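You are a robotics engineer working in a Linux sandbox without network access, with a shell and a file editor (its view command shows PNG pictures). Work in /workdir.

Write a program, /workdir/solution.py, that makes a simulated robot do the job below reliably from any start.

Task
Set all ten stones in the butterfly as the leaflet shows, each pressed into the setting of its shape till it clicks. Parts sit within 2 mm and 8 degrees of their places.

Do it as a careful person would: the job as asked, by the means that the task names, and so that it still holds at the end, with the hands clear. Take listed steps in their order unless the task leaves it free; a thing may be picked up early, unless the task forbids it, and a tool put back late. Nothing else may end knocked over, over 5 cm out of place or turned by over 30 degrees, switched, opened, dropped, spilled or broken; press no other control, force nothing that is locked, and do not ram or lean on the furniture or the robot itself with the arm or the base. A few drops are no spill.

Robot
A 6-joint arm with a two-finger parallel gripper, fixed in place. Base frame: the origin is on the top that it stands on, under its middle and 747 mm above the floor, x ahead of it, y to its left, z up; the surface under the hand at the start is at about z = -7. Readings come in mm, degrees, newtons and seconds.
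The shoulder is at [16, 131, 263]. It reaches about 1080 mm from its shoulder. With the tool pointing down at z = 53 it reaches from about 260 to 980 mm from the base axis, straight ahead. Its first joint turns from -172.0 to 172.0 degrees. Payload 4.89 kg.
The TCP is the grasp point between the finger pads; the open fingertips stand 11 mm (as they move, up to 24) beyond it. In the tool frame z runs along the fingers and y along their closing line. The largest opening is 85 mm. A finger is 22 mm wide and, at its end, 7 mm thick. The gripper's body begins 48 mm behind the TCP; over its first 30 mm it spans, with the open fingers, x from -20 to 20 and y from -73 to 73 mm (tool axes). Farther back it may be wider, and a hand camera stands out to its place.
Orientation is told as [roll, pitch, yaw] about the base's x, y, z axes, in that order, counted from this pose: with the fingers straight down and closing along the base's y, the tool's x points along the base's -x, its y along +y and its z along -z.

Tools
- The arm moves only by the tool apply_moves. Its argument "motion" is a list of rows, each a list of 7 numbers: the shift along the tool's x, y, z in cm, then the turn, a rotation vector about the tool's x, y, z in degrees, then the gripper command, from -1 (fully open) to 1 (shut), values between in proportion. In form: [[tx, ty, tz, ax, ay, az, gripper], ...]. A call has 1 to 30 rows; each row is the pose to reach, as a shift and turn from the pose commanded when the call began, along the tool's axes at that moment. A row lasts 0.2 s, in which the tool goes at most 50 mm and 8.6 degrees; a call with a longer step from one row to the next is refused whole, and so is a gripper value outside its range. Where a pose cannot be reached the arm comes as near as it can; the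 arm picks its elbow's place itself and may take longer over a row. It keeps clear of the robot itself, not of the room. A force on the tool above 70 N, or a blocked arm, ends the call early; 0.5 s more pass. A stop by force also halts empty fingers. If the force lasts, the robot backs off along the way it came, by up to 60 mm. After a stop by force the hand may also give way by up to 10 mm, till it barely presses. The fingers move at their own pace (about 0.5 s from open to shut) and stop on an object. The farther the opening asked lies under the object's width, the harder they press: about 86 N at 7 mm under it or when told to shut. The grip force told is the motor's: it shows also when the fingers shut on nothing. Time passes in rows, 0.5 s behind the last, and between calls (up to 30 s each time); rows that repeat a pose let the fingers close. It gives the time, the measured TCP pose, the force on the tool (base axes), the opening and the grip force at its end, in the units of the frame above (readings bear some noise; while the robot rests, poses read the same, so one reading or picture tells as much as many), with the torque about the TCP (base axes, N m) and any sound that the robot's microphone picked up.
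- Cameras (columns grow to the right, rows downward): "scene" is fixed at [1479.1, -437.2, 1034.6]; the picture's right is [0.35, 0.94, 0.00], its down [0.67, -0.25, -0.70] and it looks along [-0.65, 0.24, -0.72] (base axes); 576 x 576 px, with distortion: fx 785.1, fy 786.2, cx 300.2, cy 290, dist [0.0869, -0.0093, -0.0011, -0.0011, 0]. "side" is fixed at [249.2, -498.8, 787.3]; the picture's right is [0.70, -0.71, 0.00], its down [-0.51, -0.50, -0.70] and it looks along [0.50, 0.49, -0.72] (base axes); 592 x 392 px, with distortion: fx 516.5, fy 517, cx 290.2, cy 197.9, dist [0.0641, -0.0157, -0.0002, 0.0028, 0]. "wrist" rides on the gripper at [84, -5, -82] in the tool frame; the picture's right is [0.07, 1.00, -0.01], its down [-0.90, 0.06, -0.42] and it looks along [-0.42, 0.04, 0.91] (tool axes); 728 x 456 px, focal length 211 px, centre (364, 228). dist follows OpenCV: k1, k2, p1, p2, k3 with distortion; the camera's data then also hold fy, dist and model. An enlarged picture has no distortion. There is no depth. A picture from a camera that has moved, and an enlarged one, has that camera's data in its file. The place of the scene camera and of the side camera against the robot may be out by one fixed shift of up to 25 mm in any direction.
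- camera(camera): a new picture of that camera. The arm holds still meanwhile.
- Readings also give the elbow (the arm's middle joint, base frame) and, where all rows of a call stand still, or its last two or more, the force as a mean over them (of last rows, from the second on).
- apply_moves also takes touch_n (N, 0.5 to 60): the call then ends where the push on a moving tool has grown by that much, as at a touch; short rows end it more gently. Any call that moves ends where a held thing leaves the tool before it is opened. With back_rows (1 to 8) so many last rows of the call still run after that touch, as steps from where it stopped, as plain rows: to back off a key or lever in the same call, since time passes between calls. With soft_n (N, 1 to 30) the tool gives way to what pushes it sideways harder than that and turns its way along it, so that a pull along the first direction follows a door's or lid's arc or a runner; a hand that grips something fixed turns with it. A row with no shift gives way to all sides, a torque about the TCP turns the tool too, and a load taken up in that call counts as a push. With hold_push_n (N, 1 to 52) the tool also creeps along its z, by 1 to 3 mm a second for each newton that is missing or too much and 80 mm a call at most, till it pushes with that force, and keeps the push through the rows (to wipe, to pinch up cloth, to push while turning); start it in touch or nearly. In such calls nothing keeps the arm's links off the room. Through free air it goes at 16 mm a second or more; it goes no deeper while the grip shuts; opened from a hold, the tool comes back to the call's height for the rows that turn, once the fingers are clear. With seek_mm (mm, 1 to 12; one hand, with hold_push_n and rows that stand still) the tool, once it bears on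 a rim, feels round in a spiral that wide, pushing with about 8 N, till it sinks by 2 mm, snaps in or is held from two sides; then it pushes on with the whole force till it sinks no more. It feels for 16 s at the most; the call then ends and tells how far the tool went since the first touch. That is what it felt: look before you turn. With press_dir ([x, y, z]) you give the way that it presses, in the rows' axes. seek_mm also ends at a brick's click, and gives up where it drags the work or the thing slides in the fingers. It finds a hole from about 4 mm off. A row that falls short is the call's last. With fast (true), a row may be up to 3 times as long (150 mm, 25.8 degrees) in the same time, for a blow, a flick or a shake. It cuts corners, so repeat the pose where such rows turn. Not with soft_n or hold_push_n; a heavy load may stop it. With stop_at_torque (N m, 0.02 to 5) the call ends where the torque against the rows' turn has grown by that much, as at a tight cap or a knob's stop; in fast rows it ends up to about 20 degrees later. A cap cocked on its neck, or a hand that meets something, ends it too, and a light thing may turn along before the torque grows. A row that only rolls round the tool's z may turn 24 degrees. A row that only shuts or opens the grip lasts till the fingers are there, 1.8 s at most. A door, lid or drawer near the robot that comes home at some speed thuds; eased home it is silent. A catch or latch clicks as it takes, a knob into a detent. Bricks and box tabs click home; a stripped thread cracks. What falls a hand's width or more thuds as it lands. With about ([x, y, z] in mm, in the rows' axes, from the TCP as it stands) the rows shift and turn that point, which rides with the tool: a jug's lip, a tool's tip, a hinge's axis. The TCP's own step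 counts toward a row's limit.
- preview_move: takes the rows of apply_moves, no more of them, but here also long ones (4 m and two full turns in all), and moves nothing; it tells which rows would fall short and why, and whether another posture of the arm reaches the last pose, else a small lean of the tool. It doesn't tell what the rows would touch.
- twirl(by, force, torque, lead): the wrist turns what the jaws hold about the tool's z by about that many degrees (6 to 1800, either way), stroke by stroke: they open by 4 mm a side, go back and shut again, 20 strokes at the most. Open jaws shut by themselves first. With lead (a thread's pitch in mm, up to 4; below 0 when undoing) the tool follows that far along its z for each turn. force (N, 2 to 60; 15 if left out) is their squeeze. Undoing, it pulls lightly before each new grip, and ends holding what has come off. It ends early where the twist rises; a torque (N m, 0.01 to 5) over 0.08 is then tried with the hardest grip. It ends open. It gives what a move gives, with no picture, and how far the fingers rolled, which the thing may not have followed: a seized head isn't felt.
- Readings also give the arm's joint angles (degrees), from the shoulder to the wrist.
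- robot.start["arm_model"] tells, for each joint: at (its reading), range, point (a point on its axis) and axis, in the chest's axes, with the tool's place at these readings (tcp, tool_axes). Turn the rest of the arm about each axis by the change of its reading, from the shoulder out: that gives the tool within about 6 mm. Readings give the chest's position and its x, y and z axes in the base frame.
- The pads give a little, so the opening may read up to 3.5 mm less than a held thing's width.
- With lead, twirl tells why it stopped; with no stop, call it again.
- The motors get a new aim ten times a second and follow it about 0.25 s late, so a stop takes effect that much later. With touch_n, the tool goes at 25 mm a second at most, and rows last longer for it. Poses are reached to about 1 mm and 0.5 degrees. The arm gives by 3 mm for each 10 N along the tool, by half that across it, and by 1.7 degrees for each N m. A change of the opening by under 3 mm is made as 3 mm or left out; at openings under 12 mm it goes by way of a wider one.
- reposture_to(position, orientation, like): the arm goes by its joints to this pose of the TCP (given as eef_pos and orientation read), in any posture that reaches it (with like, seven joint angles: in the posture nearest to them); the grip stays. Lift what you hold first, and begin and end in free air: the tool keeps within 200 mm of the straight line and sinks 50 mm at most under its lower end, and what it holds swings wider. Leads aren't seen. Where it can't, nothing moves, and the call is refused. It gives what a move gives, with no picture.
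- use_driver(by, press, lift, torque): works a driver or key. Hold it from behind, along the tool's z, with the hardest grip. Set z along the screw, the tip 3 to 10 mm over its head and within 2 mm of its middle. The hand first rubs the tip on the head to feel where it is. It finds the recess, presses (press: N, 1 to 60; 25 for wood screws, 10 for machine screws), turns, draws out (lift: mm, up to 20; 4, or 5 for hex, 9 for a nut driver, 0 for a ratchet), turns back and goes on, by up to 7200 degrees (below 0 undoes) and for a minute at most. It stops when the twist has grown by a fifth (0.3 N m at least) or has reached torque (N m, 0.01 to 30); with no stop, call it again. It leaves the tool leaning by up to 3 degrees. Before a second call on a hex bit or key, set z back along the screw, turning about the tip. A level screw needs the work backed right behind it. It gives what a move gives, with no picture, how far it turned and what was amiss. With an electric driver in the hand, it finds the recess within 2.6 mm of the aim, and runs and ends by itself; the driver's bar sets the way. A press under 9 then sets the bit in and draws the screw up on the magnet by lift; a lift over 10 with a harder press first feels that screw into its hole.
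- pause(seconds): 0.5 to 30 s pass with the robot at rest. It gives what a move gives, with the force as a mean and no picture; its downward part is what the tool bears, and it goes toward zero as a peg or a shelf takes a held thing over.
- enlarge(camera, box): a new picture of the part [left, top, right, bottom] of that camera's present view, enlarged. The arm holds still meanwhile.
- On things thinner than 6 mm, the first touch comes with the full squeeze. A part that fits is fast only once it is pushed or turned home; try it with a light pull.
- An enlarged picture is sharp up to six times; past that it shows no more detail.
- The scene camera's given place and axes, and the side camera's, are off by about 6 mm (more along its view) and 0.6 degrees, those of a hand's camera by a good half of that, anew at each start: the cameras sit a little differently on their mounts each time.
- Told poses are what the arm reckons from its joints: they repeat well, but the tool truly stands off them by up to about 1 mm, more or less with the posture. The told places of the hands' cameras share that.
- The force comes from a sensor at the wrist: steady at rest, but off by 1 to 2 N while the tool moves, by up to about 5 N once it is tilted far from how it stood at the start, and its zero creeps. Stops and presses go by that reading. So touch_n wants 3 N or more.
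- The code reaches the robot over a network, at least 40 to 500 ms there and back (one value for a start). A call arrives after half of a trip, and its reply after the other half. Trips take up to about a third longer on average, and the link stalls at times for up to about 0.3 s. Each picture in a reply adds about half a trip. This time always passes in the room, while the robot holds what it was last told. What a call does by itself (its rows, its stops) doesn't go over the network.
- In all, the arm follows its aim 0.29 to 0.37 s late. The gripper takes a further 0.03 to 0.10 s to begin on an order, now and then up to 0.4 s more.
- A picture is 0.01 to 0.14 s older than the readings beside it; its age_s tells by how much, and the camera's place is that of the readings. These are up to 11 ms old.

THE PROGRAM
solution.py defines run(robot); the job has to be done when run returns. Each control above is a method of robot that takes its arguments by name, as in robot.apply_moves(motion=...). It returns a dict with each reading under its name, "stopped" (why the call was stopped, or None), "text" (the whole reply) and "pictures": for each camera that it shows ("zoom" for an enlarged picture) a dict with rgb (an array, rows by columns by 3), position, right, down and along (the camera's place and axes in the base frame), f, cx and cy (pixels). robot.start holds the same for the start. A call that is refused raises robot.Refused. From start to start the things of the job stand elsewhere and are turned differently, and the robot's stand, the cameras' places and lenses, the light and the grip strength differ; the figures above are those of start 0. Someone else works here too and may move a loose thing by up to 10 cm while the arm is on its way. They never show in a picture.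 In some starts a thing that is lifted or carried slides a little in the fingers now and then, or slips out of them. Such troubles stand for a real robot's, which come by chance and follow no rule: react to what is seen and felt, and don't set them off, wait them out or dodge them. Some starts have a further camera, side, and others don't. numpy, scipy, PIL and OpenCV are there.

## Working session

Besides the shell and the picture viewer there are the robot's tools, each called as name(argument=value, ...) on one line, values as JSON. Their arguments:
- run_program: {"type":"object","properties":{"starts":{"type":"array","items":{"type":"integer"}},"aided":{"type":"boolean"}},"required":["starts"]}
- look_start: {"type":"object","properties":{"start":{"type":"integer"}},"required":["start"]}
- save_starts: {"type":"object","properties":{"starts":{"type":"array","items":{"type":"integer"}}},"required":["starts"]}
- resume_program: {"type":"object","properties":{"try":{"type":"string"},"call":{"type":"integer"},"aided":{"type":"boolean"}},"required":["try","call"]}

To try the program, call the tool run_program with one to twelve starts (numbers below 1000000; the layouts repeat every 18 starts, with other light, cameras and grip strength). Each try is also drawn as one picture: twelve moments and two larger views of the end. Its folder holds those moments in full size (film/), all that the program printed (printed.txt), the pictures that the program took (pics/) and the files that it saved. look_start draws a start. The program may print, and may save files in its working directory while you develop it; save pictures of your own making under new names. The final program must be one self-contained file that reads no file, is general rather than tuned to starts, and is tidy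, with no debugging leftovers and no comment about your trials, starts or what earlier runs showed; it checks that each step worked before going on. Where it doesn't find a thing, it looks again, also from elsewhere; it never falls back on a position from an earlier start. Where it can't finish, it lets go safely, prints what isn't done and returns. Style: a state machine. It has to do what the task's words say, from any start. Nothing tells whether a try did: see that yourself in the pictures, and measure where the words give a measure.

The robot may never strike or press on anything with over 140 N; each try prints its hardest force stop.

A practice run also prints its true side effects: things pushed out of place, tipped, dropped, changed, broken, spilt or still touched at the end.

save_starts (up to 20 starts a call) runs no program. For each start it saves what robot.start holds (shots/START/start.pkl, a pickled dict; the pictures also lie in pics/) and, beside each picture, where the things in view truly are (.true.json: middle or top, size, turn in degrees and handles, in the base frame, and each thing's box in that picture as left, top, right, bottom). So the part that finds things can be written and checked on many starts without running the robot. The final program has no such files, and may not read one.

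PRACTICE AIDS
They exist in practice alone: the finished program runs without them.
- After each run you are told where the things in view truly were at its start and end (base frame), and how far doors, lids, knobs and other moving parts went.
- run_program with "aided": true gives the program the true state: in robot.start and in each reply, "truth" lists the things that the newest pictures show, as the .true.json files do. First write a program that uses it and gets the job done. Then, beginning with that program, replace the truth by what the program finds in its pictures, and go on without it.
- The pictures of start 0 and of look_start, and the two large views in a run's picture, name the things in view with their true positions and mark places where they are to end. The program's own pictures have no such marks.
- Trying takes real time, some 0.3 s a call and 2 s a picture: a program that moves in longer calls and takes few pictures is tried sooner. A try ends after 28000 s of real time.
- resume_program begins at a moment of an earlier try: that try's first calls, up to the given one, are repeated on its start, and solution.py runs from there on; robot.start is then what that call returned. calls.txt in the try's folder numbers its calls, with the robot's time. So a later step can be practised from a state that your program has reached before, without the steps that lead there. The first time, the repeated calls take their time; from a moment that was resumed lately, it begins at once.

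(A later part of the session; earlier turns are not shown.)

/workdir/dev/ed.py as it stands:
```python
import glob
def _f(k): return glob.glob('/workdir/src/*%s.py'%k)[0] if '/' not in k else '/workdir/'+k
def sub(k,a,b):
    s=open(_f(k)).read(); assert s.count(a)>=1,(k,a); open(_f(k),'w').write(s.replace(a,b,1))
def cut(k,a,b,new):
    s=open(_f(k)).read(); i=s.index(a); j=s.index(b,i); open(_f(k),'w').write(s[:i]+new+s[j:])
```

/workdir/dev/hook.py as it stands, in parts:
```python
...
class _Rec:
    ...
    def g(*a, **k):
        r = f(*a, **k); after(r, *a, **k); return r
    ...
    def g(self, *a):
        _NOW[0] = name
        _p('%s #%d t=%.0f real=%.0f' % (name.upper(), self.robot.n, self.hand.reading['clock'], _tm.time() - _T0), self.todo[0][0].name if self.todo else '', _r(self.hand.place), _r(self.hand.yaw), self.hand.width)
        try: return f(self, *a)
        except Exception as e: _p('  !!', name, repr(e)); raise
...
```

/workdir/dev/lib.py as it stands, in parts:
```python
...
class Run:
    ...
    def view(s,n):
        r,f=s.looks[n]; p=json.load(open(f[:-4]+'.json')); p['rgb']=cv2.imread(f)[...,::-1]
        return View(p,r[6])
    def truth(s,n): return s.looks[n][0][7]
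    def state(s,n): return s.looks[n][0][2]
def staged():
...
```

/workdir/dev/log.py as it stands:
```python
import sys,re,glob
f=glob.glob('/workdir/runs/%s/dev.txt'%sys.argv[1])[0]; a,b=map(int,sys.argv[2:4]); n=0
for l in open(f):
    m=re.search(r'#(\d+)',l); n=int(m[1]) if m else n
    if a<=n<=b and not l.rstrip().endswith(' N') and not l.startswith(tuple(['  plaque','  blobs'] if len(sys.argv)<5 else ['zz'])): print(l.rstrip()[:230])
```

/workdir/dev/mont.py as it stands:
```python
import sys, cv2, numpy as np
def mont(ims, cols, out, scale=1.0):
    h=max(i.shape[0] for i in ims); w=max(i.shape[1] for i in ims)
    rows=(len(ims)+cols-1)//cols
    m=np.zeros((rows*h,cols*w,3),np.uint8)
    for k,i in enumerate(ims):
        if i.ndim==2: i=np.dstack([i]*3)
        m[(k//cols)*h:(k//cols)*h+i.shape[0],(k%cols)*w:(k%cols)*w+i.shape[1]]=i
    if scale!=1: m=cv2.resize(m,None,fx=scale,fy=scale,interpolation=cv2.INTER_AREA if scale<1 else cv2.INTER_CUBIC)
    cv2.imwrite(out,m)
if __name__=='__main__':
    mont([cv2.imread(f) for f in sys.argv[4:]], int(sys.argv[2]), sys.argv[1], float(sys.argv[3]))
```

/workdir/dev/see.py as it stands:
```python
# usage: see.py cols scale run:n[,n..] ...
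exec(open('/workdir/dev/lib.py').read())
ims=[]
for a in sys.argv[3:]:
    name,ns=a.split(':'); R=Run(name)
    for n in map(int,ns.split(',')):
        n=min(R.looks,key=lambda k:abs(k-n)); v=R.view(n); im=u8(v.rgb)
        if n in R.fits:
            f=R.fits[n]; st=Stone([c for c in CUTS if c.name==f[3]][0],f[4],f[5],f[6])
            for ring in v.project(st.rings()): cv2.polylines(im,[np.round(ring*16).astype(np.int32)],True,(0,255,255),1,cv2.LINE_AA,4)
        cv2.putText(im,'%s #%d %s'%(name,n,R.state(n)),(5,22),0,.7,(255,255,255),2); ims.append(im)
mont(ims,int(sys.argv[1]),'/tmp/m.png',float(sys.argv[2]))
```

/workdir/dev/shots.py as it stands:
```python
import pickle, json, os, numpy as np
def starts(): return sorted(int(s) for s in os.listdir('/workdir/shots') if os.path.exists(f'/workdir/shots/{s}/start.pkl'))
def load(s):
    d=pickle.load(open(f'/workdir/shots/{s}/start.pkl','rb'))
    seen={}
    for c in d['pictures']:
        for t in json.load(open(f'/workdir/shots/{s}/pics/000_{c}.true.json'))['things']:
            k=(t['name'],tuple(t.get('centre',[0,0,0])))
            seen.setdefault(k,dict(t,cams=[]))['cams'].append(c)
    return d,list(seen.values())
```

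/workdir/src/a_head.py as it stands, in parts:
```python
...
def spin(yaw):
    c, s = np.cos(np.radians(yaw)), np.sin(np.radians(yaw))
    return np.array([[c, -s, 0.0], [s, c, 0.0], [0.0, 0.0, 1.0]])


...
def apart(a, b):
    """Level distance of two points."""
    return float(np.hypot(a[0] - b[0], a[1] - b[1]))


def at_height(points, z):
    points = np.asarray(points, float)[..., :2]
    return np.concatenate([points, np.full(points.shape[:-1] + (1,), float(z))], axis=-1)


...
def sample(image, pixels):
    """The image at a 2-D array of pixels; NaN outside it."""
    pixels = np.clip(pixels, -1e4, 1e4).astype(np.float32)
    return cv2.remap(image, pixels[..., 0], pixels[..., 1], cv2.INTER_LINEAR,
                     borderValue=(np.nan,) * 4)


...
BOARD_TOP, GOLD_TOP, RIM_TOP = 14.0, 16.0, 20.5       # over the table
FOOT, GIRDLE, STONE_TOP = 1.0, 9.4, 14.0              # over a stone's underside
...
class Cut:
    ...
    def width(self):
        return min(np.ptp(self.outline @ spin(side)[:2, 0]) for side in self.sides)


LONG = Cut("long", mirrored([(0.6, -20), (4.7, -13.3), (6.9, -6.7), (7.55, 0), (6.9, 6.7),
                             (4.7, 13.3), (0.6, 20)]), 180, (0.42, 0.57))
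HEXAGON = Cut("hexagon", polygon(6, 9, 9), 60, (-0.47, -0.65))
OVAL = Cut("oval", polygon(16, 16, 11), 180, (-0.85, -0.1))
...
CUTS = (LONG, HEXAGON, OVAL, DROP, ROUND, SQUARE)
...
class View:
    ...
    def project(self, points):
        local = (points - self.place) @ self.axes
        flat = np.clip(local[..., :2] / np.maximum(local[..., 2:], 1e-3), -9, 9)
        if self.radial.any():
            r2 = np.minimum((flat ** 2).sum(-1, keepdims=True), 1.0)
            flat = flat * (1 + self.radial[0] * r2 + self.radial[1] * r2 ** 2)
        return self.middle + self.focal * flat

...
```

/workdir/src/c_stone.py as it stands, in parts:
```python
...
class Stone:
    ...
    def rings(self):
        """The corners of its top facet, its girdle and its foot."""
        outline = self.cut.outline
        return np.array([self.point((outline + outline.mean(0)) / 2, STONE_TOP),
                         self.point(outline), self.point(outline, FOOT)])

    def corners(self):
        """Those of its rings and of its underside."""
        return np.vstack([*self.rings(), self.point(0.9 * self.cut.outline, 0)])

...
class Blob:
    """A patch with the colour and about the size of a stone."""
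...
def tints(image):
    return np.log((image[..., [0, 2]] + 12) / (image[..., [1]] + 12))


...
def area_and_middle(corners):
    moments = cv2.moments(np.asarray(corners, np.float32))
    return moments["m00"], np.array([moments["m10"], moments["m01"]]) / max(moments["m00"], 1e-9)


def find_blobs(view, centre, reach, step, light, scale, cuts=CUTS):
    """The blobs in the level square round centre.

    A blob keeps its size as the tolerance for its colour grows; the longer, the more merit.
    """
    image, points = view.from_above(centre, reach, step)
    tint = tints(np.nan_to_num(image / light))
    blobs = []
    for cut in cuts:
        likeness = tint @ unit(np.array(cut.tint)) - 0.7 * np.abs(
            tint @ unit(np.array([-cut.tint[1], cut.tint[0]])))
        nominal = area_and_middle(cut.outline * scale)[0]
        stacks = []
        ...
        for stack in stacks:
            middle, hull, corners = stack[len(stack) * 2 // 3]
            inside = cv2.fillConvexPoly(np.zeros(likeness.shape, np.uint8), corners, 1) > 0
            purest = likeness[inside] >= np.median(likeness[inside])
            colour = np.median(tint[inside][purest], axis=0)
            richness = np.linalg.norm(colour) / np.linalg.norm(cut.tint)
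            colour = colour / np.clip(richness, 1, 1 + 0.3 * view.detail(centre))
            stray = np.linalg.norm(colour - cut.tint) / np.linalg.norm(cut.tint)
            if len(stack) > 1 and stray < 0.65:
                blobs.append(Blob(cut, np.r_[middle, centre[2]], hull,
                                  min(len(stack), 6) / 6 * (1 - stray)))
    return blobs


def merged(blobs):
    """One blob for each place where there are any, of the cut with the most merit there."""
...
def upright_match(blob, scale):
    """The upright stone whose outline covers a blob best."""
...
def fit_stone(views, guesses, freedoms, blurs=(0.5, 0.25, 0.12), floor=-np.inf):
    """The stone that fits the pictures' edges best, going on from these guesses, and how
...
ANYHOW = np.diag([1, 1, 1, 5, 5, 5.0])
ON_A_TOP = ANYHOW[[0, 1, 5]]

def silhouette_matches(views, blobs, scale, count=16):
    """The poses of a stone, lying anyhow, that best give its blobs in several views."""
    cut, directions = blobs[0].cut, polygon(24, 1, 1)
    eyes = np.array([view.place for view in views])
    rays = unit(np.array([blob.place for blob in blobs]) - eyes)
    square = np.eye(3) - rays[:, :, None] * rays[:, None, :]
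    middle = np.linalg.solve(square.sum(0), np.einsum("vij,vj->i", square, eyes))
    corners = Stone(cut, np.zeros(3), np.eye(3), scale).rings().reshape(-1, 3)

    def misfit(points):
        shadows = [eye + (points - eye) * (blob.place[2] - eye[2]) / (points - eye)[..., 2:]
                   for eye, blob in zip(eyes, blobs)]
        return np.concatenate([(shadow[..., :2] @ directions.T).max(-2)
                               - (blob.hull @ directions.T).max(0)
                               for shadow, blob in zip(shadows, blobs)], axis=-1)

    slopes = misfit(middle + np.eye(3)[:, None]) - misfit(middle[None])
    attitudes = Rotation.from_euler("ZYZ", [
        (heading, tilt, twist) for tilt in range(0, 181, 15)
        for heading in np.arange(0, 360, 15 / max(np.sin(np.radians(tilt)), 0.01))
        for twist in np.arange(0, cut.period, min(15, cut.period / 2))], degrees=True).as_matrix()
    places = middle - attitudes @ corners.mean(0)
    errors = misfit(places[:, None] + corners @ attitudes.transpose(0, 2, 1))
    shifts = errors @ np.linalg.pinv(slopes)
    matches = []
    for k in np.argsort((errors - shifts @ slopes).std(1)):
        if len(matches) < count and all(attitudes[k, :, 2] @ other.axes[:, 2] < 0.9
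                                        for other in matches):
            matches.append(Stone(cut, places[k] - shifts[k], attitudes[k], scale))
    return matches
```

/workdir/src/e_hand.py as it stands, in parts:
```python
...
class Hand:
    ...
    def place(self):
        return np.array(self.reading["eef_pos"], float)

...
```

View /tmp/m.png

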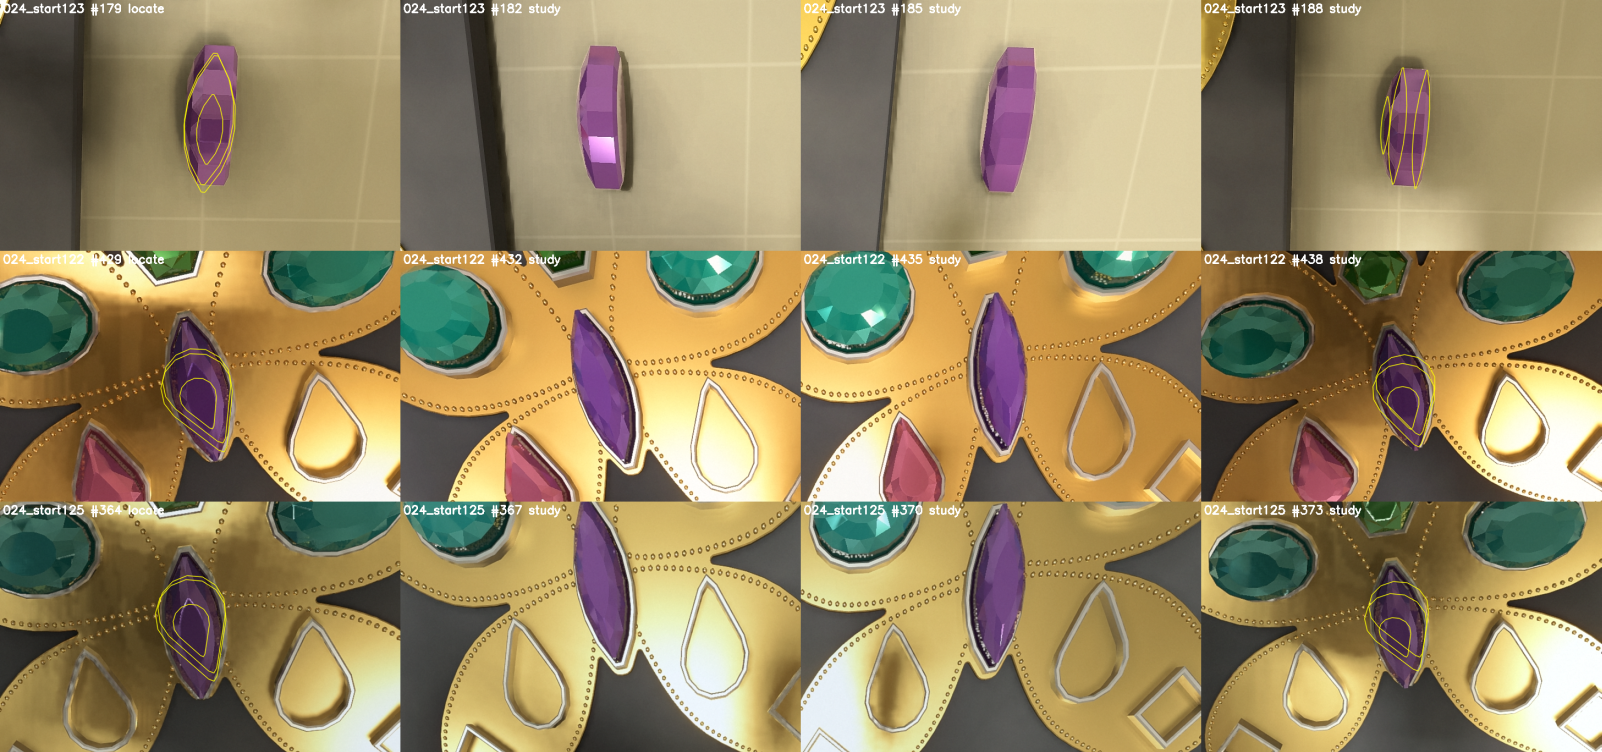

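```bash
cd /workdir && python3 dev/log.py 024_start124 150 815 | grep -B3 -A1 "PUT_DOWN\|!!" | cut -c1-170 | head -70; grep blobs runs/024_start108/dev.txt; python3 dev/log.py 024_start115 105 560 | grep -B3  "PUT_DOWN" | cut -c1-170;  python3 dev/log.py 024_start121 105 560 | grep -B1 -A1  "STUDY" | grep fit | cut -c1-170
```

```text
  fit #184 [400.2, 49.0, 6.8] yaw 94.3 tilt 0.0 sharp 0.67 d [-0.3, 0.3, -0.0] 0.2 TRUE [399.0, 49.0, 5.0] -86.0 tilt 0
  fit #187 [400.0, 48.6, 6.8] yaw 94.1 tilt 0.0 sharp 0.73 d [0.0, -0.1, 0.0] -0.0 TRUE [399.0, 49.0, 5.0] -86.0 tilt 0
  grip 0.0 32.4 clear 26 swing -19
PUT_DOWN #188 t=312 real=259 oval [400.5, 48.3, 26.0] 4.2 32.4
    #190 {} [472.0, -71.8, 61.4] [0.4, 1.1, 0.2] 0.0 stopped in row 7: the held thing left the tool; the commanded pose is now the measured one
  !! put_down Trouble('stopped in row 7: the held thing left the tool; the commanded pose is now the measured one')
RECOVER #190 t=316 real=262 oval [472.0, -71.8, 61.4] 4.2 0.0
--
  fit #269 [455.5, -46.5, 21.1] yaw 74.0 tilt 0.0 sharp 0.74 d [-0.5, 0.5, 0.0] 0.7 TRUE [455.0, -46.0, 19.0] -106.0 tilt 0
  fit #272 [455.6, -46.6, 21.1] yaw 73.9 tilt 0.0 sharp 0.72 d [-0.6, 0.4, 0.0] 0.6 TRUE [455.0, -46.0, 19.0] -106.0 tilt 0
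  grip 0.0 32.4 clear 9 swing -10
PUT_DOWN #273 t=444 real=364 oval [461.7, -48.3, 40.3] -16.6 32.4
    #280 {'touch_n': 4} [477.0, -73.1, 40.1] [-0.1, 0.9, 1.3] 32.4 stopped in row 8: the force on the tool changed by as much as was asked; the commanded pose now lies on
--
  fit #298 [471.0, -71.0, 20.9] yaw 73.4 tilt 0.0 sharp 0.74 d [-0.1, -0.0, -0.0] -0.2 TRUE [470.0, -71.0, 19.0] -107.0 tilt 0
  fit #301 [470.9, -70.7, 20.9] yaw 73.4 tilt 0.0 sharp 0.75 d [0.1, 0.2, 0.0] -0.3 TRUE [470.0, -71.0, 19.0] -107.0 tilt 0
  grip 0.0 32.4 clear 25 swing -12
PUT_DOWN #302 t=490 real=404 oval [471.2, -71.4, 40.1] -16.4 32.4
    #308 {'touch_n': 4} [470.7, -71.9, 40.0] [-0.1, 0.4, 0.6] 32.4 stopped in row 8: the force on the tool changed by as much as was asked; the commanded pose now lies on
--
  fit #326 [469.5, -71.4, 21.0] yaw 73.1 tilt 0.0 sharp 0.74 d [-0.8, -0.1, -0.0] -0.1 TRUE [469.0, -72.0, 19.0] -107.0 tilt 0
  fit #329 [469.3, -71.3, 21.0] yaw 73.4 tilt 0.0 sharp 0.67 d [-1.0, -0.2, -0.0] 0.1 TRUE [469.0, -72.0, 19.0] -107.0 tilt 0
  grip 0.0 32.4 clear 23 swing 168
PUT_DOWN #330 t=540 real=446 oval [469.3, -71.7, 40.3] -196.7 32.4
    #337 {'touch_n': 4} [470.5, -71.2, 40.3] [-0.1, 0.3, 0.5] 32.4 stopped in row 7: the force on the tool changed by as much as was asked; the commanded pose now lies on
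--
  fit #355 [470.8, -71.9, 21.3] yaw 73.1 tilt 0.0 sharp 0.74 d [-0.6, -0.1, 0.0] -0.1 TRUE [470.0, -72.0, 19.0] -107.0 tilt 0
  fit #358 [470.8, -71.9, 21.3] yaw 73.1 tilt 0.0 sharp 0.68 d [-0.5, -0.1, 0.0] -0.1 TRUE [470.0, -72.0, 19.0] -107.0 tilt 0
  grip 0.0 30.8 clear 20 swing 10
PUT_DOWN #359 t=591 real=495 oval [470.9, -72.0, 41.0] -38.7 30.8
    #366 {'touch_n': 4} [470.1, -71.1, 40.7] [-0.2, 0.0, 1.6] 30.8 stopped in row 6: the force on the tool changed by as much as was asked; the commanded pose now lies on
--
  fit #384 [470.4, -71.1, 20.6] yaw -106.2 tilt 0.0 sharp 0.72 d [-0.2, 0.3, -0.0] 0.6 TRUE [469.0, -71.0, 19.0] -106.0 tilt 0
  fit #387 [470.3, -71.1, 20.6] yaw -106.1 tilt 0.0 sharp 0.73 d [-0.1, 0.3, -0.0] 0.7 TRUE [469.0, -71.0, 19.0] -106.0 tilt 0
  grip 0.0 32.4 clear 30 swing -12
PUT_DOWN #388 t=638 real=538 oval [476.5, -72.9, 39.9] -16.7 32.4
    #394 {'touch_n': 4} [477.5, -73.6, 40.1] [-0.6, 1.6, 0.4] 32.4 stopped in row 7: the force on the tool changed by as much as was asked; the commanded pose now lies on
--
  fit #412 [471.0, -71.6, 21.1] yaw -106.1 tilt 0.0 sharp 0.74 d [0.1, -0.1, 0.0] -0.0 TRUE [470.0, -71.0, 19.0] -106.0 tilt 0
  fit #415 [471.1, -71.4, 21.1] yaw -106.1 tilt 0.0 sharp 0.66 d [0.1, 0.2, -0.0] -0.0 TRUE [470.0, -71.0, 19.0] -106.0 tilt 0
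  grip 0.0 32.4 clear 17 swing -13
PUT_DOWN #416 t=682 real=576 oval [464.4, -69.5, 40.2] -16.1 32.4
    #422 {'touch_n': 4} [464.7, -69.3, 40.1] [-0.2, 1.1, 0.7] 32.4 stopped in row 7: the force on the tool changed by as much as was asked; the commanded pose now lies on
--
GRASP #635 t=1041 real=878 round [832.6, -32.7, 106.7] 42.0 0.0
  choose [796.7, -66.1, 26.8] yaw -76 lean 0 width 15.9 play 9.0 plain 1 cost 0.04
  fit #639 [797.0, -65.2, 6.8] yaw -1.8 tilt 0.0 sharp 0.05 d [0.8, 0.5, -0.0] -5.0 TRUE [755.0, -1.0, 5.0] -74.0 tilt 0
  !! grasp Trouble('the round stone is not where it was')
RECOVER #639 t=1051 real=884 round [797.2, -66.0, 45.3] -75.8 24.8
  blobs [('drop', [813.0, -173.0], 30.8), ('round', [704.0, -200.0], 29.9), ('oval', [564.0, -4.0], 29.3), ('hexagon', [515.0, -78.0], 27.6), ('long', [801.0, 127.0], 27.5), ('square', [903.0, -158.0], 27.1), ('square', [894.0, -19.0], 27.1), ('oval', [937.0, -177.0], 25.5), ('drop', [501.0, 108.0], 22.0), ('drop', [441.0, -11.0], 15.0)] 4270
  blobs [('square', [903.0, -158.0], 27.3), ('square', [894.0, -19.0], 27.0), ('drop', [803.0, -63.0], 22.5), ('drop', [441.0, -11.0], 14.8), ('long', [692.0, 10.0], 12.3), ('long', [758.0, 12.0], 11.1), ('hexagon', [640.0, 230.0], 1.2)] 4345
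  blobs [('square', [903.0, -158.0], 27.4), ('square', [894.0, -18.0], 27.0), ('drop', [803.0, -62.0], 22.8), ('round', [441.0, -11.0], 11.0), ('long', [758.0, 12.0], 10.9), ('long', [690.0, 10.0], 10.8), ('drop', [727.0, -12.0], 2.2)] 3647
  fit #268 [470.0, 55.5, 2.3] yaw 82.0 tilt 0.0 sharp 0.66 d [-0.4, 0.2, 0.0] 0.8 TRUE [470.0, 55.0, 0.0] -98.0 tilt 0
  fit #271 [470.0, 55.8, 2.3] yaw 81.9 tilt 0.0 sharp 0.69 d [-0.4, 0.4, 0.0] 0.7 TRUE [470.0, 55.0, 0.0] -98.0 tilt 0
  grip 0.0 34.1 clear 6 swing -3
PUT_DOWN #272 t=336 real=287 oval [476.4, 54.0, 20.8] -8.7 34.1
--
  fit #356 [358.0, 21.9, 2.3] yaw 16.9 tilt 0.0 sharp 0.70 d [-0.2, 0.1, 0.0] -0.2 TRUE [358.0, 22.0, 0.0] 17.0 tilt 0
  fit #359 [358.1, 22.1, 2.3] yaw 16.9 tilt 0.0 sharp 0.76 d [-0.2, 0.3, 0.0] -0.2 TRUE [358.0, 22.0, 0.0] 17.0 tilt 0
  grip 0.0 21.1 clear 12 swing 28
PUT_DOWN #360 t=469 real=393 drop [357.3, 19.3, 22.0] -51.1 21.1
  fit #207 [556.8, -83.9, 2.1] yaw 40.9 tilt 0.0 sharp 0.09 d [-1.3, -0.7, -0.0] -13.1 TRUE [558.0, -83.0, 0.0] -109.0 tilt 90
  fit #216 [560.0, -84.2, 0.4] yaw 73.6 tilt 92.1 sharp 0.33 d [0.2, 3.2, 1.7] 32.7 TRUE [558.0, -83.0, 0.0] -109.0 tilt 90
  fit #237 [746.8, -54.2, 17.9] yaw 46.9 tilt 0.0 sharp 0.48 d [-0.5, -0.0, -0.0] 0.9 TRUE [747.0, -54.0, 13.0] -13.0 tilt 0
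  fit #246 [746.7, -54.9, 15.7] yaw 45.7 tilt 0.6 sharp 0.43 d [-0.7, -0.1, 2.2] -1.1 TRUE [747.0, -54.0, 13.0] -13.0 tilt 0
  fit #276 [854.4, -58.8, 2.1] yaw 97.8 tilt 0.0 sharp 0.33 d [-0.1, 0.0, 0.0] -0.2 TRUE [855.0, -58.0, 0.0] -82.0 tilt 0
  fit #285 [854.4, -58.8, 2.2] yaw 97.7 tilt 0.5 sharp 0.43 d [0.0, 0.0, -0.0] -0.1 TRUE [855.0, -58.0, 0.0] -82.0 tilt 0
  fit #319 [548.7, -27.4, 2.1] yaw 83.8 tilt 0.0 sharp 0.33 d [0.0, -0.0, -0.0] -0.2 TRUE [549.0, -27.0, 0.0] -97.0 tilt 0
  fit #328 [548.7, -27.5, 2.1] yaw 83.1 tilt 0.3 sharp 0.47 d [-0.1, 0.0, 0.0] -0.6 TRUE [549.0, -27.0, 0.0] -97.0 tilt 0
  fit #511 [410.3, 132.3, 2.1] yaw 82.7 tilt 0.0 sharp 0.14 d [0.4, 0.2, -0.0] -1.3 TRUE [410.0, 132.0, 0.0] -7.0 tilt 0
  fit #520 [410.1, 131.9, 1.8] yaw 82.9 tilt 2.0 sharp 0.38 d [-0.4, -0.4, 0.4] 0.2 TRUE [410.0, 132.0, 0.0] -7.0 tilt 0
```

```bash
cd /workdir && cat > dev/t_tint.py <<'E'
exec(open('/workdir/dev/lib.py').read())
for d in sorted(glob.glob('/workdir/runs/02[24]_start*')):
    R=Run(os.path.basename(d)); ns=[n for n in R.looks if R.state(n)=='survey'][:20:5]; C={}
    for n in ns:
        v=R.view(n)
        for t in R.truth(n):
            if 'stone' in t['name']:
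                p=np.array(t['centre'])+at_height(np.dstack(np.meshgrid(*[np.linspace(-3,3,5)]*2)),2)
                im=sample(v.rgb,v.project(p))
                if np.isfinite(im).all(): C.setdefault(t['name'].split()[0],[]).append(np.median(tints(im/R.light).reshape(-1,2),0))
    print(d[-12:],np.round(R.light,2),' '.join('%s %5.2f %5.2f'%(c.name[:3],*np.median(C[c.name],0)) for c in CUTS))
print(' '*29,' '.join('%s %5.2f %5.2f'%(c.name[:3],*c.tint) for c in CUTS))
E
python3 dev/t_tint.py; python3 dev/see.py 2 1 024_start108:58,455,470,836
```

```text
/022_start11 [1.05 1.   0.99] lon  0.30  0.43 hex -0.43 -0.52 ova -0.69 -0.04 dro  0.39  0.10 rou  0.78 -0.15 squ -0.31  0.43
s/022_start5 [1.13 1.   0.94] lon  0.47  0.73 hex -0.52 -0.66 ova -1.00 -0.15 dro  0.50  0.22 rou  1.20  0.12 squ -0.43  0.47
s/022_start6 [1.01 1.   0.83] lon  0.39  0.56 hex -0.49 -0.53 ova -0.80  0.02 dro  0.43  0.11 rou  0.91 -0.33 squ -0.27  0.51
s/022_start9 [0.94 1.   0.89] lon  0.46  0.57 hex -0.52 -0.53 ova -0.76  0.05 dro  0.46  0.03 rou  0.86 -0.66 squ -0.24  0.55
024_start108 [1.1  1.   0.93] lon  0.30  0.48 hex -0.27 -0.34 ova -0.70 -0.16 dro  0.39  0.17 rou  0.90  0.11 squ -0.34  0.33
024_start115 [1.01 1.   1.  ] lon  0.42  0.56 hex -0.52 -0.58 ova -0.46  0.00 dro  0.46  0.09 rou  0.92 -0.40 squ -0.29  0.50
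024_start121 [1.07 1.   0.87] lon  0.47  0.71 hex -0.48 -0.73 ova -0.92 -0.00 dro  0.55  0.22 rou  1.09 -0.17 squ -0.42  0.58
024_start122 [1.08 1.   0.94] lon  0.44  0.69 hex -0.58 -0.81 ova -1.06 -0.13 dro  0.56  0.22 rou  1.12  0.04 squ -0.43  0.50
024_start123 [1.06 1.   0.9 ] lon  0.44  0.50 hex -0.47 -0.47 ova -0.82  0.10 dro  0.44  0.03 rou  0.84 -0.65 squ -0.21  0.57
024_start124 [1.09 1.   0.95] lon  0.46  0.64 hex -0.62 -0.85 ova -1.20 -0.06 dro  0.60  0.17 rou  1.23 -0.29 squ -0.43  0.56
024_start125 [1.   1.   0.94] lon  0.35  0.46 hex -0.41 -0.54 ova -0.67 -0.01 dro  0.46  0.09 rou  0.92 -0.15 squ -0.27  0.45
                              lon  0.42  0.57 hex -0.47 -0.65 ova -0.85 -0.10 dro  0.53  0.13 rou  1.00 -0.25 squ -0.33  0.43
```

View /tmp/m.png

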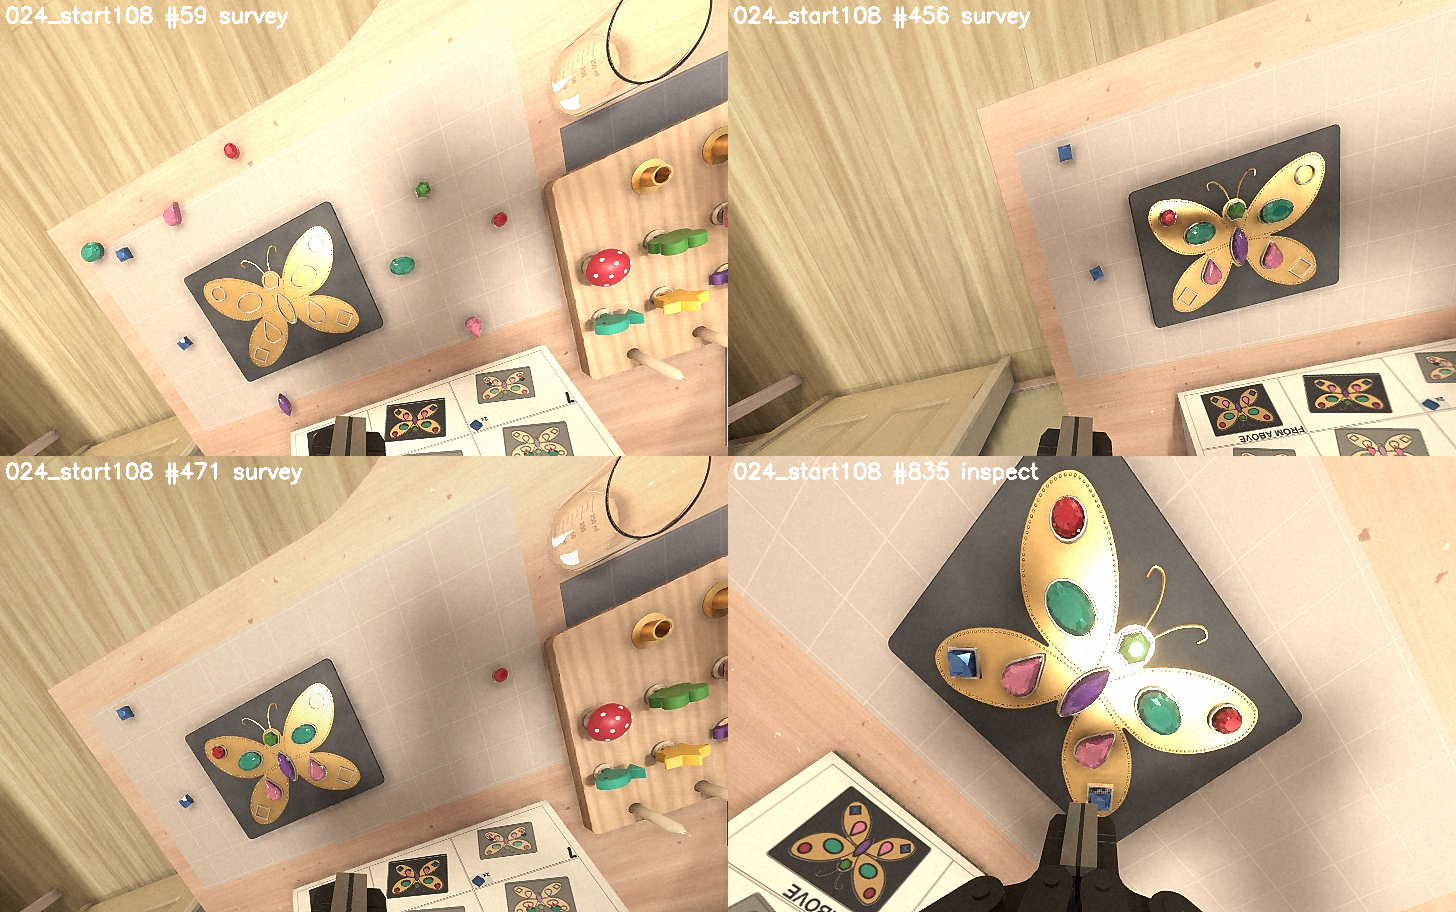

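```bash
cd /workdir && cat > dev/t_size.py <<'E'
exec(open('/workdir/dev/lib.py').read())
out=[]
for d in sorted(glob.glob('/workdir/runs/02[24]_start*')):
    R=Run(os.path.basename(d)); ns=[n for n in R.looks if R.state(n)=='survey'][:20]; S=R.plaque.scale
    T={tuple(t['centre']):t['name'].split()[0] for n in ns for t in R.truth(n) if 'stone' in t['name']}
    for n in ns[::2]:
        v=R.view(n)
        for b in find_blobs(v,at_height(v.place,R.table+GIRDLE*S),400,1.0,R.light,S):
            c=min(T,key=lambda c:apart(c,b.place)); name=T[c] if apart(c,b.place)<12 else None
            nominal=area_and_middle(b.cut.outline*S)[0]; slant=apart(v.place,b.place)/(v.place[2]-b.place[2])
            out.append((d[-7:],c if name else tuple(np.round(b.place[:2]/15)),name,b.cut.name,b.merit,area_and_middle(b.hull)[0]/(nominal+np.sqrt(nominal)*GIRDLE*slant),slant))
pickle.dump(out,open('/tmp/sz.pkl','wb'))
G={}
for o in out: G.setdefault((str(o[2]),o[3]),[]).append(o)
for k in sorted(G): g=G[k]; print(k,len(g),'merit %.2f'%np.mean([o[4] for o in g]),'ratio',np.round(np.percentile([o[5] for o in g],[5,25,50,75,95]),2))
E
python3 dev/t_size.py
```

```text
('None', 'drop') 43 merit 0.46 ratio [0.34 0.44 0.81 1.12 1.52]
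('None', 'hexagon') 275 merit 0.35 ratio [0.35 0.4  0.48 0.63 1.21]
('None', 'long') 137 merit 0.61 ratio [0.36 0.43 1.05 1.33 1.68]
('None', 'oval') 71 merit 0.60 ratio [0.45 0.56 0.69 0.99 1.35]
('None', 'round') 230 merit 0.32 ratio [0.34 0.38 0.42 0.48 0.63]
('None', 'square') 52 merit 0.76 ratio [0.39 0.49 0.54 0.61 0.77]
('drop', 'drop') 184 merit 0.80 ratio [0.72 0.8  0.86 0.91 1.  ]
('drop', 'long') 95 merit 0.34 ratio [0.51 0.58 0.64 0.72 0.76]
('drop', 'round') 2 merit 0.26 ratio [0.6  0.66 0.74 0.82 0.88]
('hexagon', 'hexagon') 98 merit 0.85 ratio [0.62 0.71 0.78 0.81 0.88]
('long', 'drop') 37 merit 0.30 ratio [1.   1.03 1.1  1.18 1.29]
('long', 'long') 85 merit 0.88 ratio [0.62 0.71 0.75 0.79 0.85]
('oval', 'oval') 199 merit 0.84 ratio [0.66 0.73 0.77 0.79 0.87]
('oval', 'square') 2 merit 0.21 ratio [0.56 0.63 0.73 0.83 0.91]
('round', 'drop') 67 merit 0.45 ratio [0.42 0.45 0.46 0.49 0.61]
('round', 'round') 185 merit 0.74 ratio [0.62 0.73 0.77 0.81 0.87]
('square', 'square') 178 merit 0.83 ratio [0.54 0.61 0.67 0.73 0.79]
```

```bash
cd /workdir && python3 - <<'E'
exec(open('dev/ed.py').read())
sub('stone','''            if len(stack) > 1 and stray < 0.65:
                blobs.append(Blob(cut, np.r_[middle, centre[2]], hull,
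                                  min(len(stack), 6) / 6 * (1 - stray)))
''','''            flank = GIRDLE * apart(view.place, middle) / (view.place[2] - centre[2])
            size = np.log(area_and_middle(hull)[0] / (0.8 * (nominal + flank * np.sqrt(nominal))))
            if len(stack) > 1 and stray < 0.65:
                blobs.append(Blob(cut, np.r_[middle, centre[2]], hull,
                                  min(len(stack), 6) / 6 * (1 - stray) / (1 + 5 * size ** 2)))
''')
sub('stone','''    A blob keeps its size as the tolerance for its colour grows; the longer, the more merit.
''','''    A blob has the more merit, the nearer its colour and size are to a stone's, and the longer
    it keeps that size as the tolerance for its colour grows.
''')
sub('head','''        return min(np.ptp(self.outline @ spin(side)[:2, 0]) for side in self.sides)
''','''        return min(np.ptp(self.outline @ spin(side)[:2, 0]) for side in self.sides)

    def resembles(self, other):
        """Whether the two might be mixed up by their colours."""
        return np.dot(self.tint, other.tint) > 0.15
''')
E
cat > dev/t_pose.py <<'E'
exec(open('/workdir/dev/lib.py').read())
from multiprocessing import Pool
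cv2.setNumThreads(1)
def cases():
    yield from staged()
    for d in sorted(glob.glob('/workdir/runs/0[2-9][0-9]_start*/dev.pkl')):
        name=d.split('/')[-2]
        if name<'022': continue
        R=Run(name); ns=sorted(R.looks); last=None
        for i,n in enumerate(ns[:-3]):
            if R.state(n)=='locate' and all(R.state(m)=='study' for m in ns[i+1:i+4]) and n in R.fits and R.truth(n):
                f=R.fits[n]; T=[t for t in R.truth(n) if f[3] in t['name'] and apart(t['centre'],f[4])<14]
                if T and (T[0]['tilt']>3 or last!=f[3]):
                    last=f[3]; yield R,[c for c in CUTS if c.name==f[3]][0],np.array(T[0]['centre']),T[0]['tilt'],ns[i:i+4]
C=list(cases())
def one(k):
    R,cut,c,tilt,ns=C[k]; S=R.plaque.scale; V=[R.view(n) for n in ns]; t0=time.time()
    lv=at_height(c,R.table+S*(GIRDLE+GOLD_TOP*(c[2]>R.table+17)))
    B=[min(merged([b for b in find_blobs(v,lv,36,.25,R.light,S,[cut]) if b.merit>.2]),default=None,key=lambda b:apart(b.place,c)) for v in V]
    o=[(v,b) for v,b in zip(V,B) if b]
    if len(o)<2 or B[0] is None: return '%s %s %s tilt %s NOBLOB %s'%(R.dir[-12:],ns[0],cut.name,tilt,[b is not None for b in B])
    up,s0=fit_stone(V[:1],[upright_match(B[0],S)],ON_A_TOP)
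    st,sh=fit_stone(V,[up]+silhouette_matches(*zip(*o),S),ANYHOW,floor=R.table+14*S*(c[2]>R.table+19))
    return '%s %4d %-7s z %4.1f tilt %3d -> %3d  d %.1f sharp %.2f (up %.2f) %.0fs %s'%(R.dir[-12:],ns[0],cut.name,c[2]-R.table,tilt,st.tilt,apart(st.corners().mean(0),c),sh,s0,time.time()-t0,'BAD' if abs(st.tilt-tilt)>8 else '')
if __name__=='__main__':
    with Pool(2) as P: L=P.map(one,[k for k in range(len(C)) if C[k][3]>3 or len(sys.argv)>1],1)
    print('\n'.join(L))
E
OMP_NUM_THREADS=1 python3 dev/t_pose.py
```

```text
s/021_start1  349 oval    z 22.4 tilt   9 ->   8  d 0.4 sharp 0.67 (up 0.20) 7s 
s/021_start1  361 oval    z  7.4 tilt 180 -> 179  d 0.3 sharp 0.55 (up 0.22) 9s 
s/021_start1  401 round   z  8.4 tilt  90 ->  91  d 0.6 sharp 0.52 (up -0.00) 8s 
s/021_start1  413 round   z 24.4 tilt 131 -> 133  d 1.0 sharp 0.38 (up 0.02) 8s 
s/021_start1  425 square  z  7.4 tilt 129 -> 130  d 1.2 sharp 0.45 (up 0.05) 7s 
s/021_start1  437 square  z 21.4 tilt  90 ->  84  d 1.4 sharp 0.26 (up 0.17) 6s 
/021_start13  396 long    z 23.6 tilt   9 ->   9  d 0.9 sharp 0.41 (up 0.38) 7s 
/021_start13  432 oval    z 20.6 tilt   6 ->   5  d 1.0 sharp 0.56 (up 0.38) 7s 
/021_start13  444 drop    z  5.6 tilt 180 -> 166  d 3.5 sharp 0.28 (up 0.15) 8s BAD
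/021_start13  468 round   z  6.6 tilt  90 ->  91  d 2.0 sharp 0.51 (up 0.04) 8s 
/021_start13  504 square  z 21.6 tilt  90 ->  92  d 0.4 sharp 0.56 (up 0.25) 7s 
s/021_start7  348 hexagon z  8.4 tilt  90 ->  91  d 0.9 sharp 0.52 (up 0.16) 7s 
s/021_start7  360 oval    z 16.4 tilt  51 ->  51  d 0.6 sharp 0.47 (up 0.03) 8s 
s/021_start7  408 round   z 10.4 tilt  58 ->  57  d 0.5 sharp 0.49 (up 0.07) 8s 
s/021_start7  420 round   z  8.4 tilt  90 ->  92  d 1.5 sharp 0.36 (up 0.06) 8s 
s/021_start8  372 hexagon z  7.9 tilt  90 ->  91  d 1.3 sharp 0.45 (up 0.09) 7s 
s/021_start8  396 oval    z  6.9 tilt 180 -> 179  d 0.6 sharp 0.53 (up 0.20) 9s 
s/021_start8  408 drop    z 27.9 tilt   5 ->   4  d 2.8 sharp 0.30 (up 0.26) 8s 
s/021_start8  420 drop    z  7.9 tilt  90 ->  90  d 3.3 sharp 0.44 (up 0.07) 7s 
s/021_start8  444 round   z 23.9 tilt  90 ->  74  d 1.0 sharp 0.12 (up 0.06) 7s BAD
s/021_start8  468 square  z 23.9 tilt  90 ->  93  d 0.9 sharp 0.40 (up 0.28) 6s 
s/022_start6  537 square  z  7.9 tilt  90 -> 170  d 2.8 sharp 0.40 (up 0.14) 7s BAD
s/022_start6  567 square  z 23.9 tilt  90 ->  91  d 1.3 sharp 0.42 (up 0.20) 6s 
s/022_start9  482 square  z 25.4 tilt  90 ->  91  d 0.6 sharp 0.26 (up 0.12) 6s 
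024_start121  207 hexagon z  7.1 tilt  90 ->  91  d 1.0 sharp 0.33 (up 0.08) 6s 
024_start123  179 long    z  7.9 tilt  90 -> 179  d 0.6 sharp 0.12 (up 0.05) 7s BAD
024_start123  254 long    z  7.9 tilt  90 -> 174  d 2.7 sharp 0.16 (up 0.07) 7s BAD
024_start123  329 long    z  7.9 tilt  90 ->  75  d 0.0 sharp 0.12 (up 0.06) 7s BAD
024_start123  404 long    z  7.9 tilt  90 -> 175  d 0.9 sharp 0.09 (up 0.01) 7s BAD
024_start123  479 long    z  7.9 tilt  90 -> 113  d 0.4 sharp 0.11 (up 0.05) 7s BAD
024_start123  564 long    z  7.9 tilt  90 -> 111  d 0.5 sharp 0.10 (up 0.05) 7s BAD
024_start123  648 long    z  7.9 tilt  90 ->  90  d 1.1 sharp 0.50 (up -0.00) 7s 
024_start123  740 long    z  7.9 tilt  90 ->  89  d 0.9 sharp 0.43 (up -0.00) 8s 
024_start123 1238 square  z 20.9 tilt  90 ->  91  d 1.1 sharp 0.38 (up 0.17) 7s 
```

```bash
cd /workdir && python3 - <<'E'
exec(open('dev/ed.py').read())
sub('stone','''def silhouette_matches(views, blobs, scale, count=16):
''','''def ways_to_lie(cut):
    """Sets of tilts and twists, each with the number of guesses that it is worth: on a flank,
    on a facet of the crown, upside down, and leaning anyhow."""
    depths = [((cut.outline - cut.outline.mean(0)) @ spin(side)[:2, 0]).max() for side in cut.sides]
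    slopes = np.degrees(np.arctan2(2 * (STONE_TOP - GIRDLE), depths))
    return [([(90, -side) for side in cut.sides], 6),
            (list(zip(180 - slopes, -cut.sides)), 3),
            ([(180, 0)], 2),
            (list(product(range(0, 180, 15), np.arange(0, cut.period, 15))), 12)]


def silhouette_matches(views, blobs, scale):
''')
cut('stone','    attitudes = Rotation.from_euler("ZYZ"','    return matches','''    matches = []
    for ways, count in ways_to_lie(cut):
        attitudes = Rotation.from_euler("ZYZ", [
            (heading, *way) for way in ways for heading in range(0, 360, count)],
            degrees=True).as_matrix()
        places = middle - attitudes @ corners.mean(0)
        errors = misfit(places[:, None] + corners @ attitudes.transpose(0, 2, 1))
        shifts = errors @ np.linalg.pinv(slopes)
        order = np.argsort((errors - shifts @ slopes).std(1))
        same = np.array([spin(twist) for twist in np.arange(0, 360, cut.period)])
        for _ in range(count):
            for k in order[:1]:
                matches.append(Stone(cut, places[k] - shifts[k], attitudes[k], scale))
                nearness = np.einsum("nij,mij->nm", attitudes[order], attitudes[k] @ same).max(1)
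                order = order[nearness < 1 + 2 * np.cos(np.radians(28))]
''')
E
OMP_NUM_THREADS=1 python3 dev/t_pose.py
```

```text
s/021_start1  349 oval    z 22.4 tilt   9 ->   8  d 0.4 sharp 0.67 (up 0.20) 10s 
s/021_start1  361 oval    z  7.4 tilt 180 -> 178  d 0.1 sharp 0.55 (up 0.22) 12s 
s/021_start1  401 round   z  8.4 tilt  90 ->  91  d 0.6 sharp 0.52 (up -0.00) 10s 
s/021_start1  413 round   z 24.4 tilt 131 -> 133  d 0.9 sharp 0.39 (up 0.02) 10s 
s/021_start1  425 square  z  7.4 tilt 129 -> 130  d 1.2 sharp 0.45 (up 0.05) 9s 
s/021_start1  437 square  z 21.4 tilt  90 ->  84  d 1.4 sharp 0.26 (up 0.17) 8s 
/021_start13  396 long    z 23.6 tilt   9 ->   9  d 0.9 sharp 0.41 (up 0.38) 9s 
/021_start13  432 oval    z 20.6 tilt   6 ->   5  d 1.0 sharp 0.56 (up 0.38) 10s 
/021_start13  444 drop    z  5.6 tilt 180 -> 167  d 3.5 sharp 0.28 (up 0.15) 10s BAD
/021_start13  468 round   z  6.6 tilt  90 ->  91  d 2.0 sharp 0.52 (up 0.04) 10s 
/021_start13  504 square  z 21.6 tilt  90 ->  91  d 0.4 sharp 0.55 (up 0.25) 9s 
s/021_start7  348 hexagon z  8.4 tilt  90 ->  91  d 0.9 sharp 0.52 (up 0.16) 8s 
s/021_start7  360 oval    z 16.4 tilt  51 ->  51  d 0.6 sharp 0.47 (up 0.03) 12s 
s/021_start7  408 round   z 10.4 tilt  58 ->  57  d 0.5 sharp 0.49 (up 0.07) 10s 
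s/021_start7  420 round   z  8.4 tilt  90 ->  92  d 1.5 sharp 0.36 (up 0.06) 10s 
s/021_start8  372 hexagon z  7.9 tilt  90 ->  91  d 1.4 sharp 0.44 (up 0.09) 8s 
s/021_start8  396 oval    z  6.9 tilt 180 -> 179  d 0.6 sharp 0.53 (up 0.20) 12s 
s/021_start8  408 drop    z 27.9 tilt   5 -> 158  d 2.8 sharp 0.24 (up 0.26) 10s BAD
s/021_start8  420 drop    z  7.9 tilt  90 ->  90  d 3.4 sharp 0.44 (up 0.07) 10s 
s/021_start8  444 round   z 23.9 tilt  90 ->  91  d 1.3 sharp 0.29 (up 0.06) 9s 
s/021_start8  468 square  z 23.9 tilt  90 ->  93  d 0.9 sharp 0.40 (up 0.28) 9s 
s/022_start6  537 square  z  7.9 tilt  90 -> 170  d 2.7 sharp 0.40 (up 0.14) 9s BAD
s/022_start6  567 square  z 23.9 tilt  90 ->  91  d 1.3 sharp 0.41 (up 0.20) 9s 
s/022_start9  482 square  z 25.4 tilt  90 ->  91  d 0.9 sharp 0.31 (up 0.12) 9s 
024_start121  207 hexagon z  7.1 tilt  90 ->  91  d 1.0 sharp 0.32 (up 0.08) 9s 
024_start123  179 long    z  7.9 tilt  90 ->  91  d 0.8 sharp 0.29 (up 0.05) 10s 
024_start123  254 long    z  7.9 tilt  90 ->  91  d 0.9 sharp 0.41 (up 0.07) 11s 
024_start123  329 long    z  7.9 tilt  90 ->  90  d 0.7 sharp 0.44 (up 0.06) 10s 
024_start123  404 long    z  7.9 tilt  90 ->  90  d 0.7 sharp 0.29 (up 0.01) 11s 
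024_start123  479 long    z  7.9 tilt  90 ->  90  d 0.7 sharp 0.44 (up 0.05) 11s 
024_start123  564 long    z  7.9 tilt  90 ->  90  d 0.8 sharp 0.37 (up 0.05) 11s 
024_start123  648 long    z  7.9 tilt  90 ->  90  d 1.2 sharp 0.50 (up -0.00) 11s 
024_start123  740 long    z  7.9 tilt  90 ->  89  d 0.9 sharp 0.43 (up -0.00) 11s 
024_start123 1238 square  z 20.9 tilt  90 ->  93  d 1.3 sharp 0.39 (up 0.17) 9s 
```

```bash
cd /workdir && cat > /tmp/t.py <<'E'
__name__='x'
exec(open('/workdir/dev/t_pose.py').read())
ims=[]
for R,cut,c,tilt,ns in C:
    if (R.dir[-10:],ns[0]) in [('021_start8',408),('022_start6',537),('21_start13',444)]:
        S=R.plaque.scale; V=[R.view(n) for n in ns]
        lv=at_height(c,R.table+S*(GIRDLE+GOLD_TOP*(c[2]>R.table+17)))
        B=[min(merged([b for b in find_blobs(v,lv,36,.25,R.light,S,[cut]) if b.merit>.2]),default=None,key=lambda b:apart(b.place,c)) for v in V]
        o=[(v,b) for v,b in zip(V,B) if b]
        G=[fit_stone(V[:1],[upright_match(B[0],S)],ON_A_TOP)[0]]+silhouette_matches(*zip(*o),S)
        F=[fit_stone(V,[g],ANYHOW) for g in G]
        print(len(o),[(int(g.tilt),int(f.tilt),round(float(s),2),round(float(f.corners()[:,2].min()-R.table),1)) for g,(f,s) in zip(G,F) if s>.15 or g.tilt<20])
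        st=max(F,key=lambda f:f[1])[0]
        for v,b in zip(V,B):
            im=u8(v.rgb)
            for ring in v.project(st.rings()): cv2.polylines(im,[np.round(ring*16).astype(np.int32)],True,(0,255,255),1,cv2.LINE_AA,4)
            if b: cv2.polylines(im,[np.round(v.project(at_height(b.hull,b.place[2]))*16).astype(np.int32)],True,(0,255,0),1,cv2.LINE_AA,4)
            ims.append(im[90:370,200:530])
mont(ims,4,'/tmp/m.png',1.)
E
python3 /tmp/t.py
```

```text
4 [(0, 10, 0.07, -0.6), (137, 132, 0.15, 1.2), (146, 179, 0.28, -0.4), (180, 168, 0.28, -0.6), (14, 24, 0.11, -2.1), (164, 171, 0.24, -1.7), (15, 23, 0.1, 1.8), (165, 165, 0.18, -1.3), (150, 167, 0.28, -0.8), (150, 160, 0.16, -1.7)]
4 [(0, 9, 0.09, 14.0), (180, 174, 0.17, 11.3), (165, 177, 0.19, 11.9), (150, 160, 0.16, 11.7), (15, 9, 0.09, 14.2)]
4 [(0, 8, 0.12, -0.2), (89, 84, 0.15, 3.4), (89, 90, 0.19, 4.9), (90, 83, 0.17, -0.7), (128, 156, 0.25, 0.6), (128, 170, 0.4, 2.3), (180, 170, 0.4, 2.2), (135, 155, 0.27, 1.0), (14, 13, 0.2, 3.9), (165, 176, 0.34, 2.3), (149, 155, 0.26, 0.8), (44, 81, 0.17, 2.3)]
```

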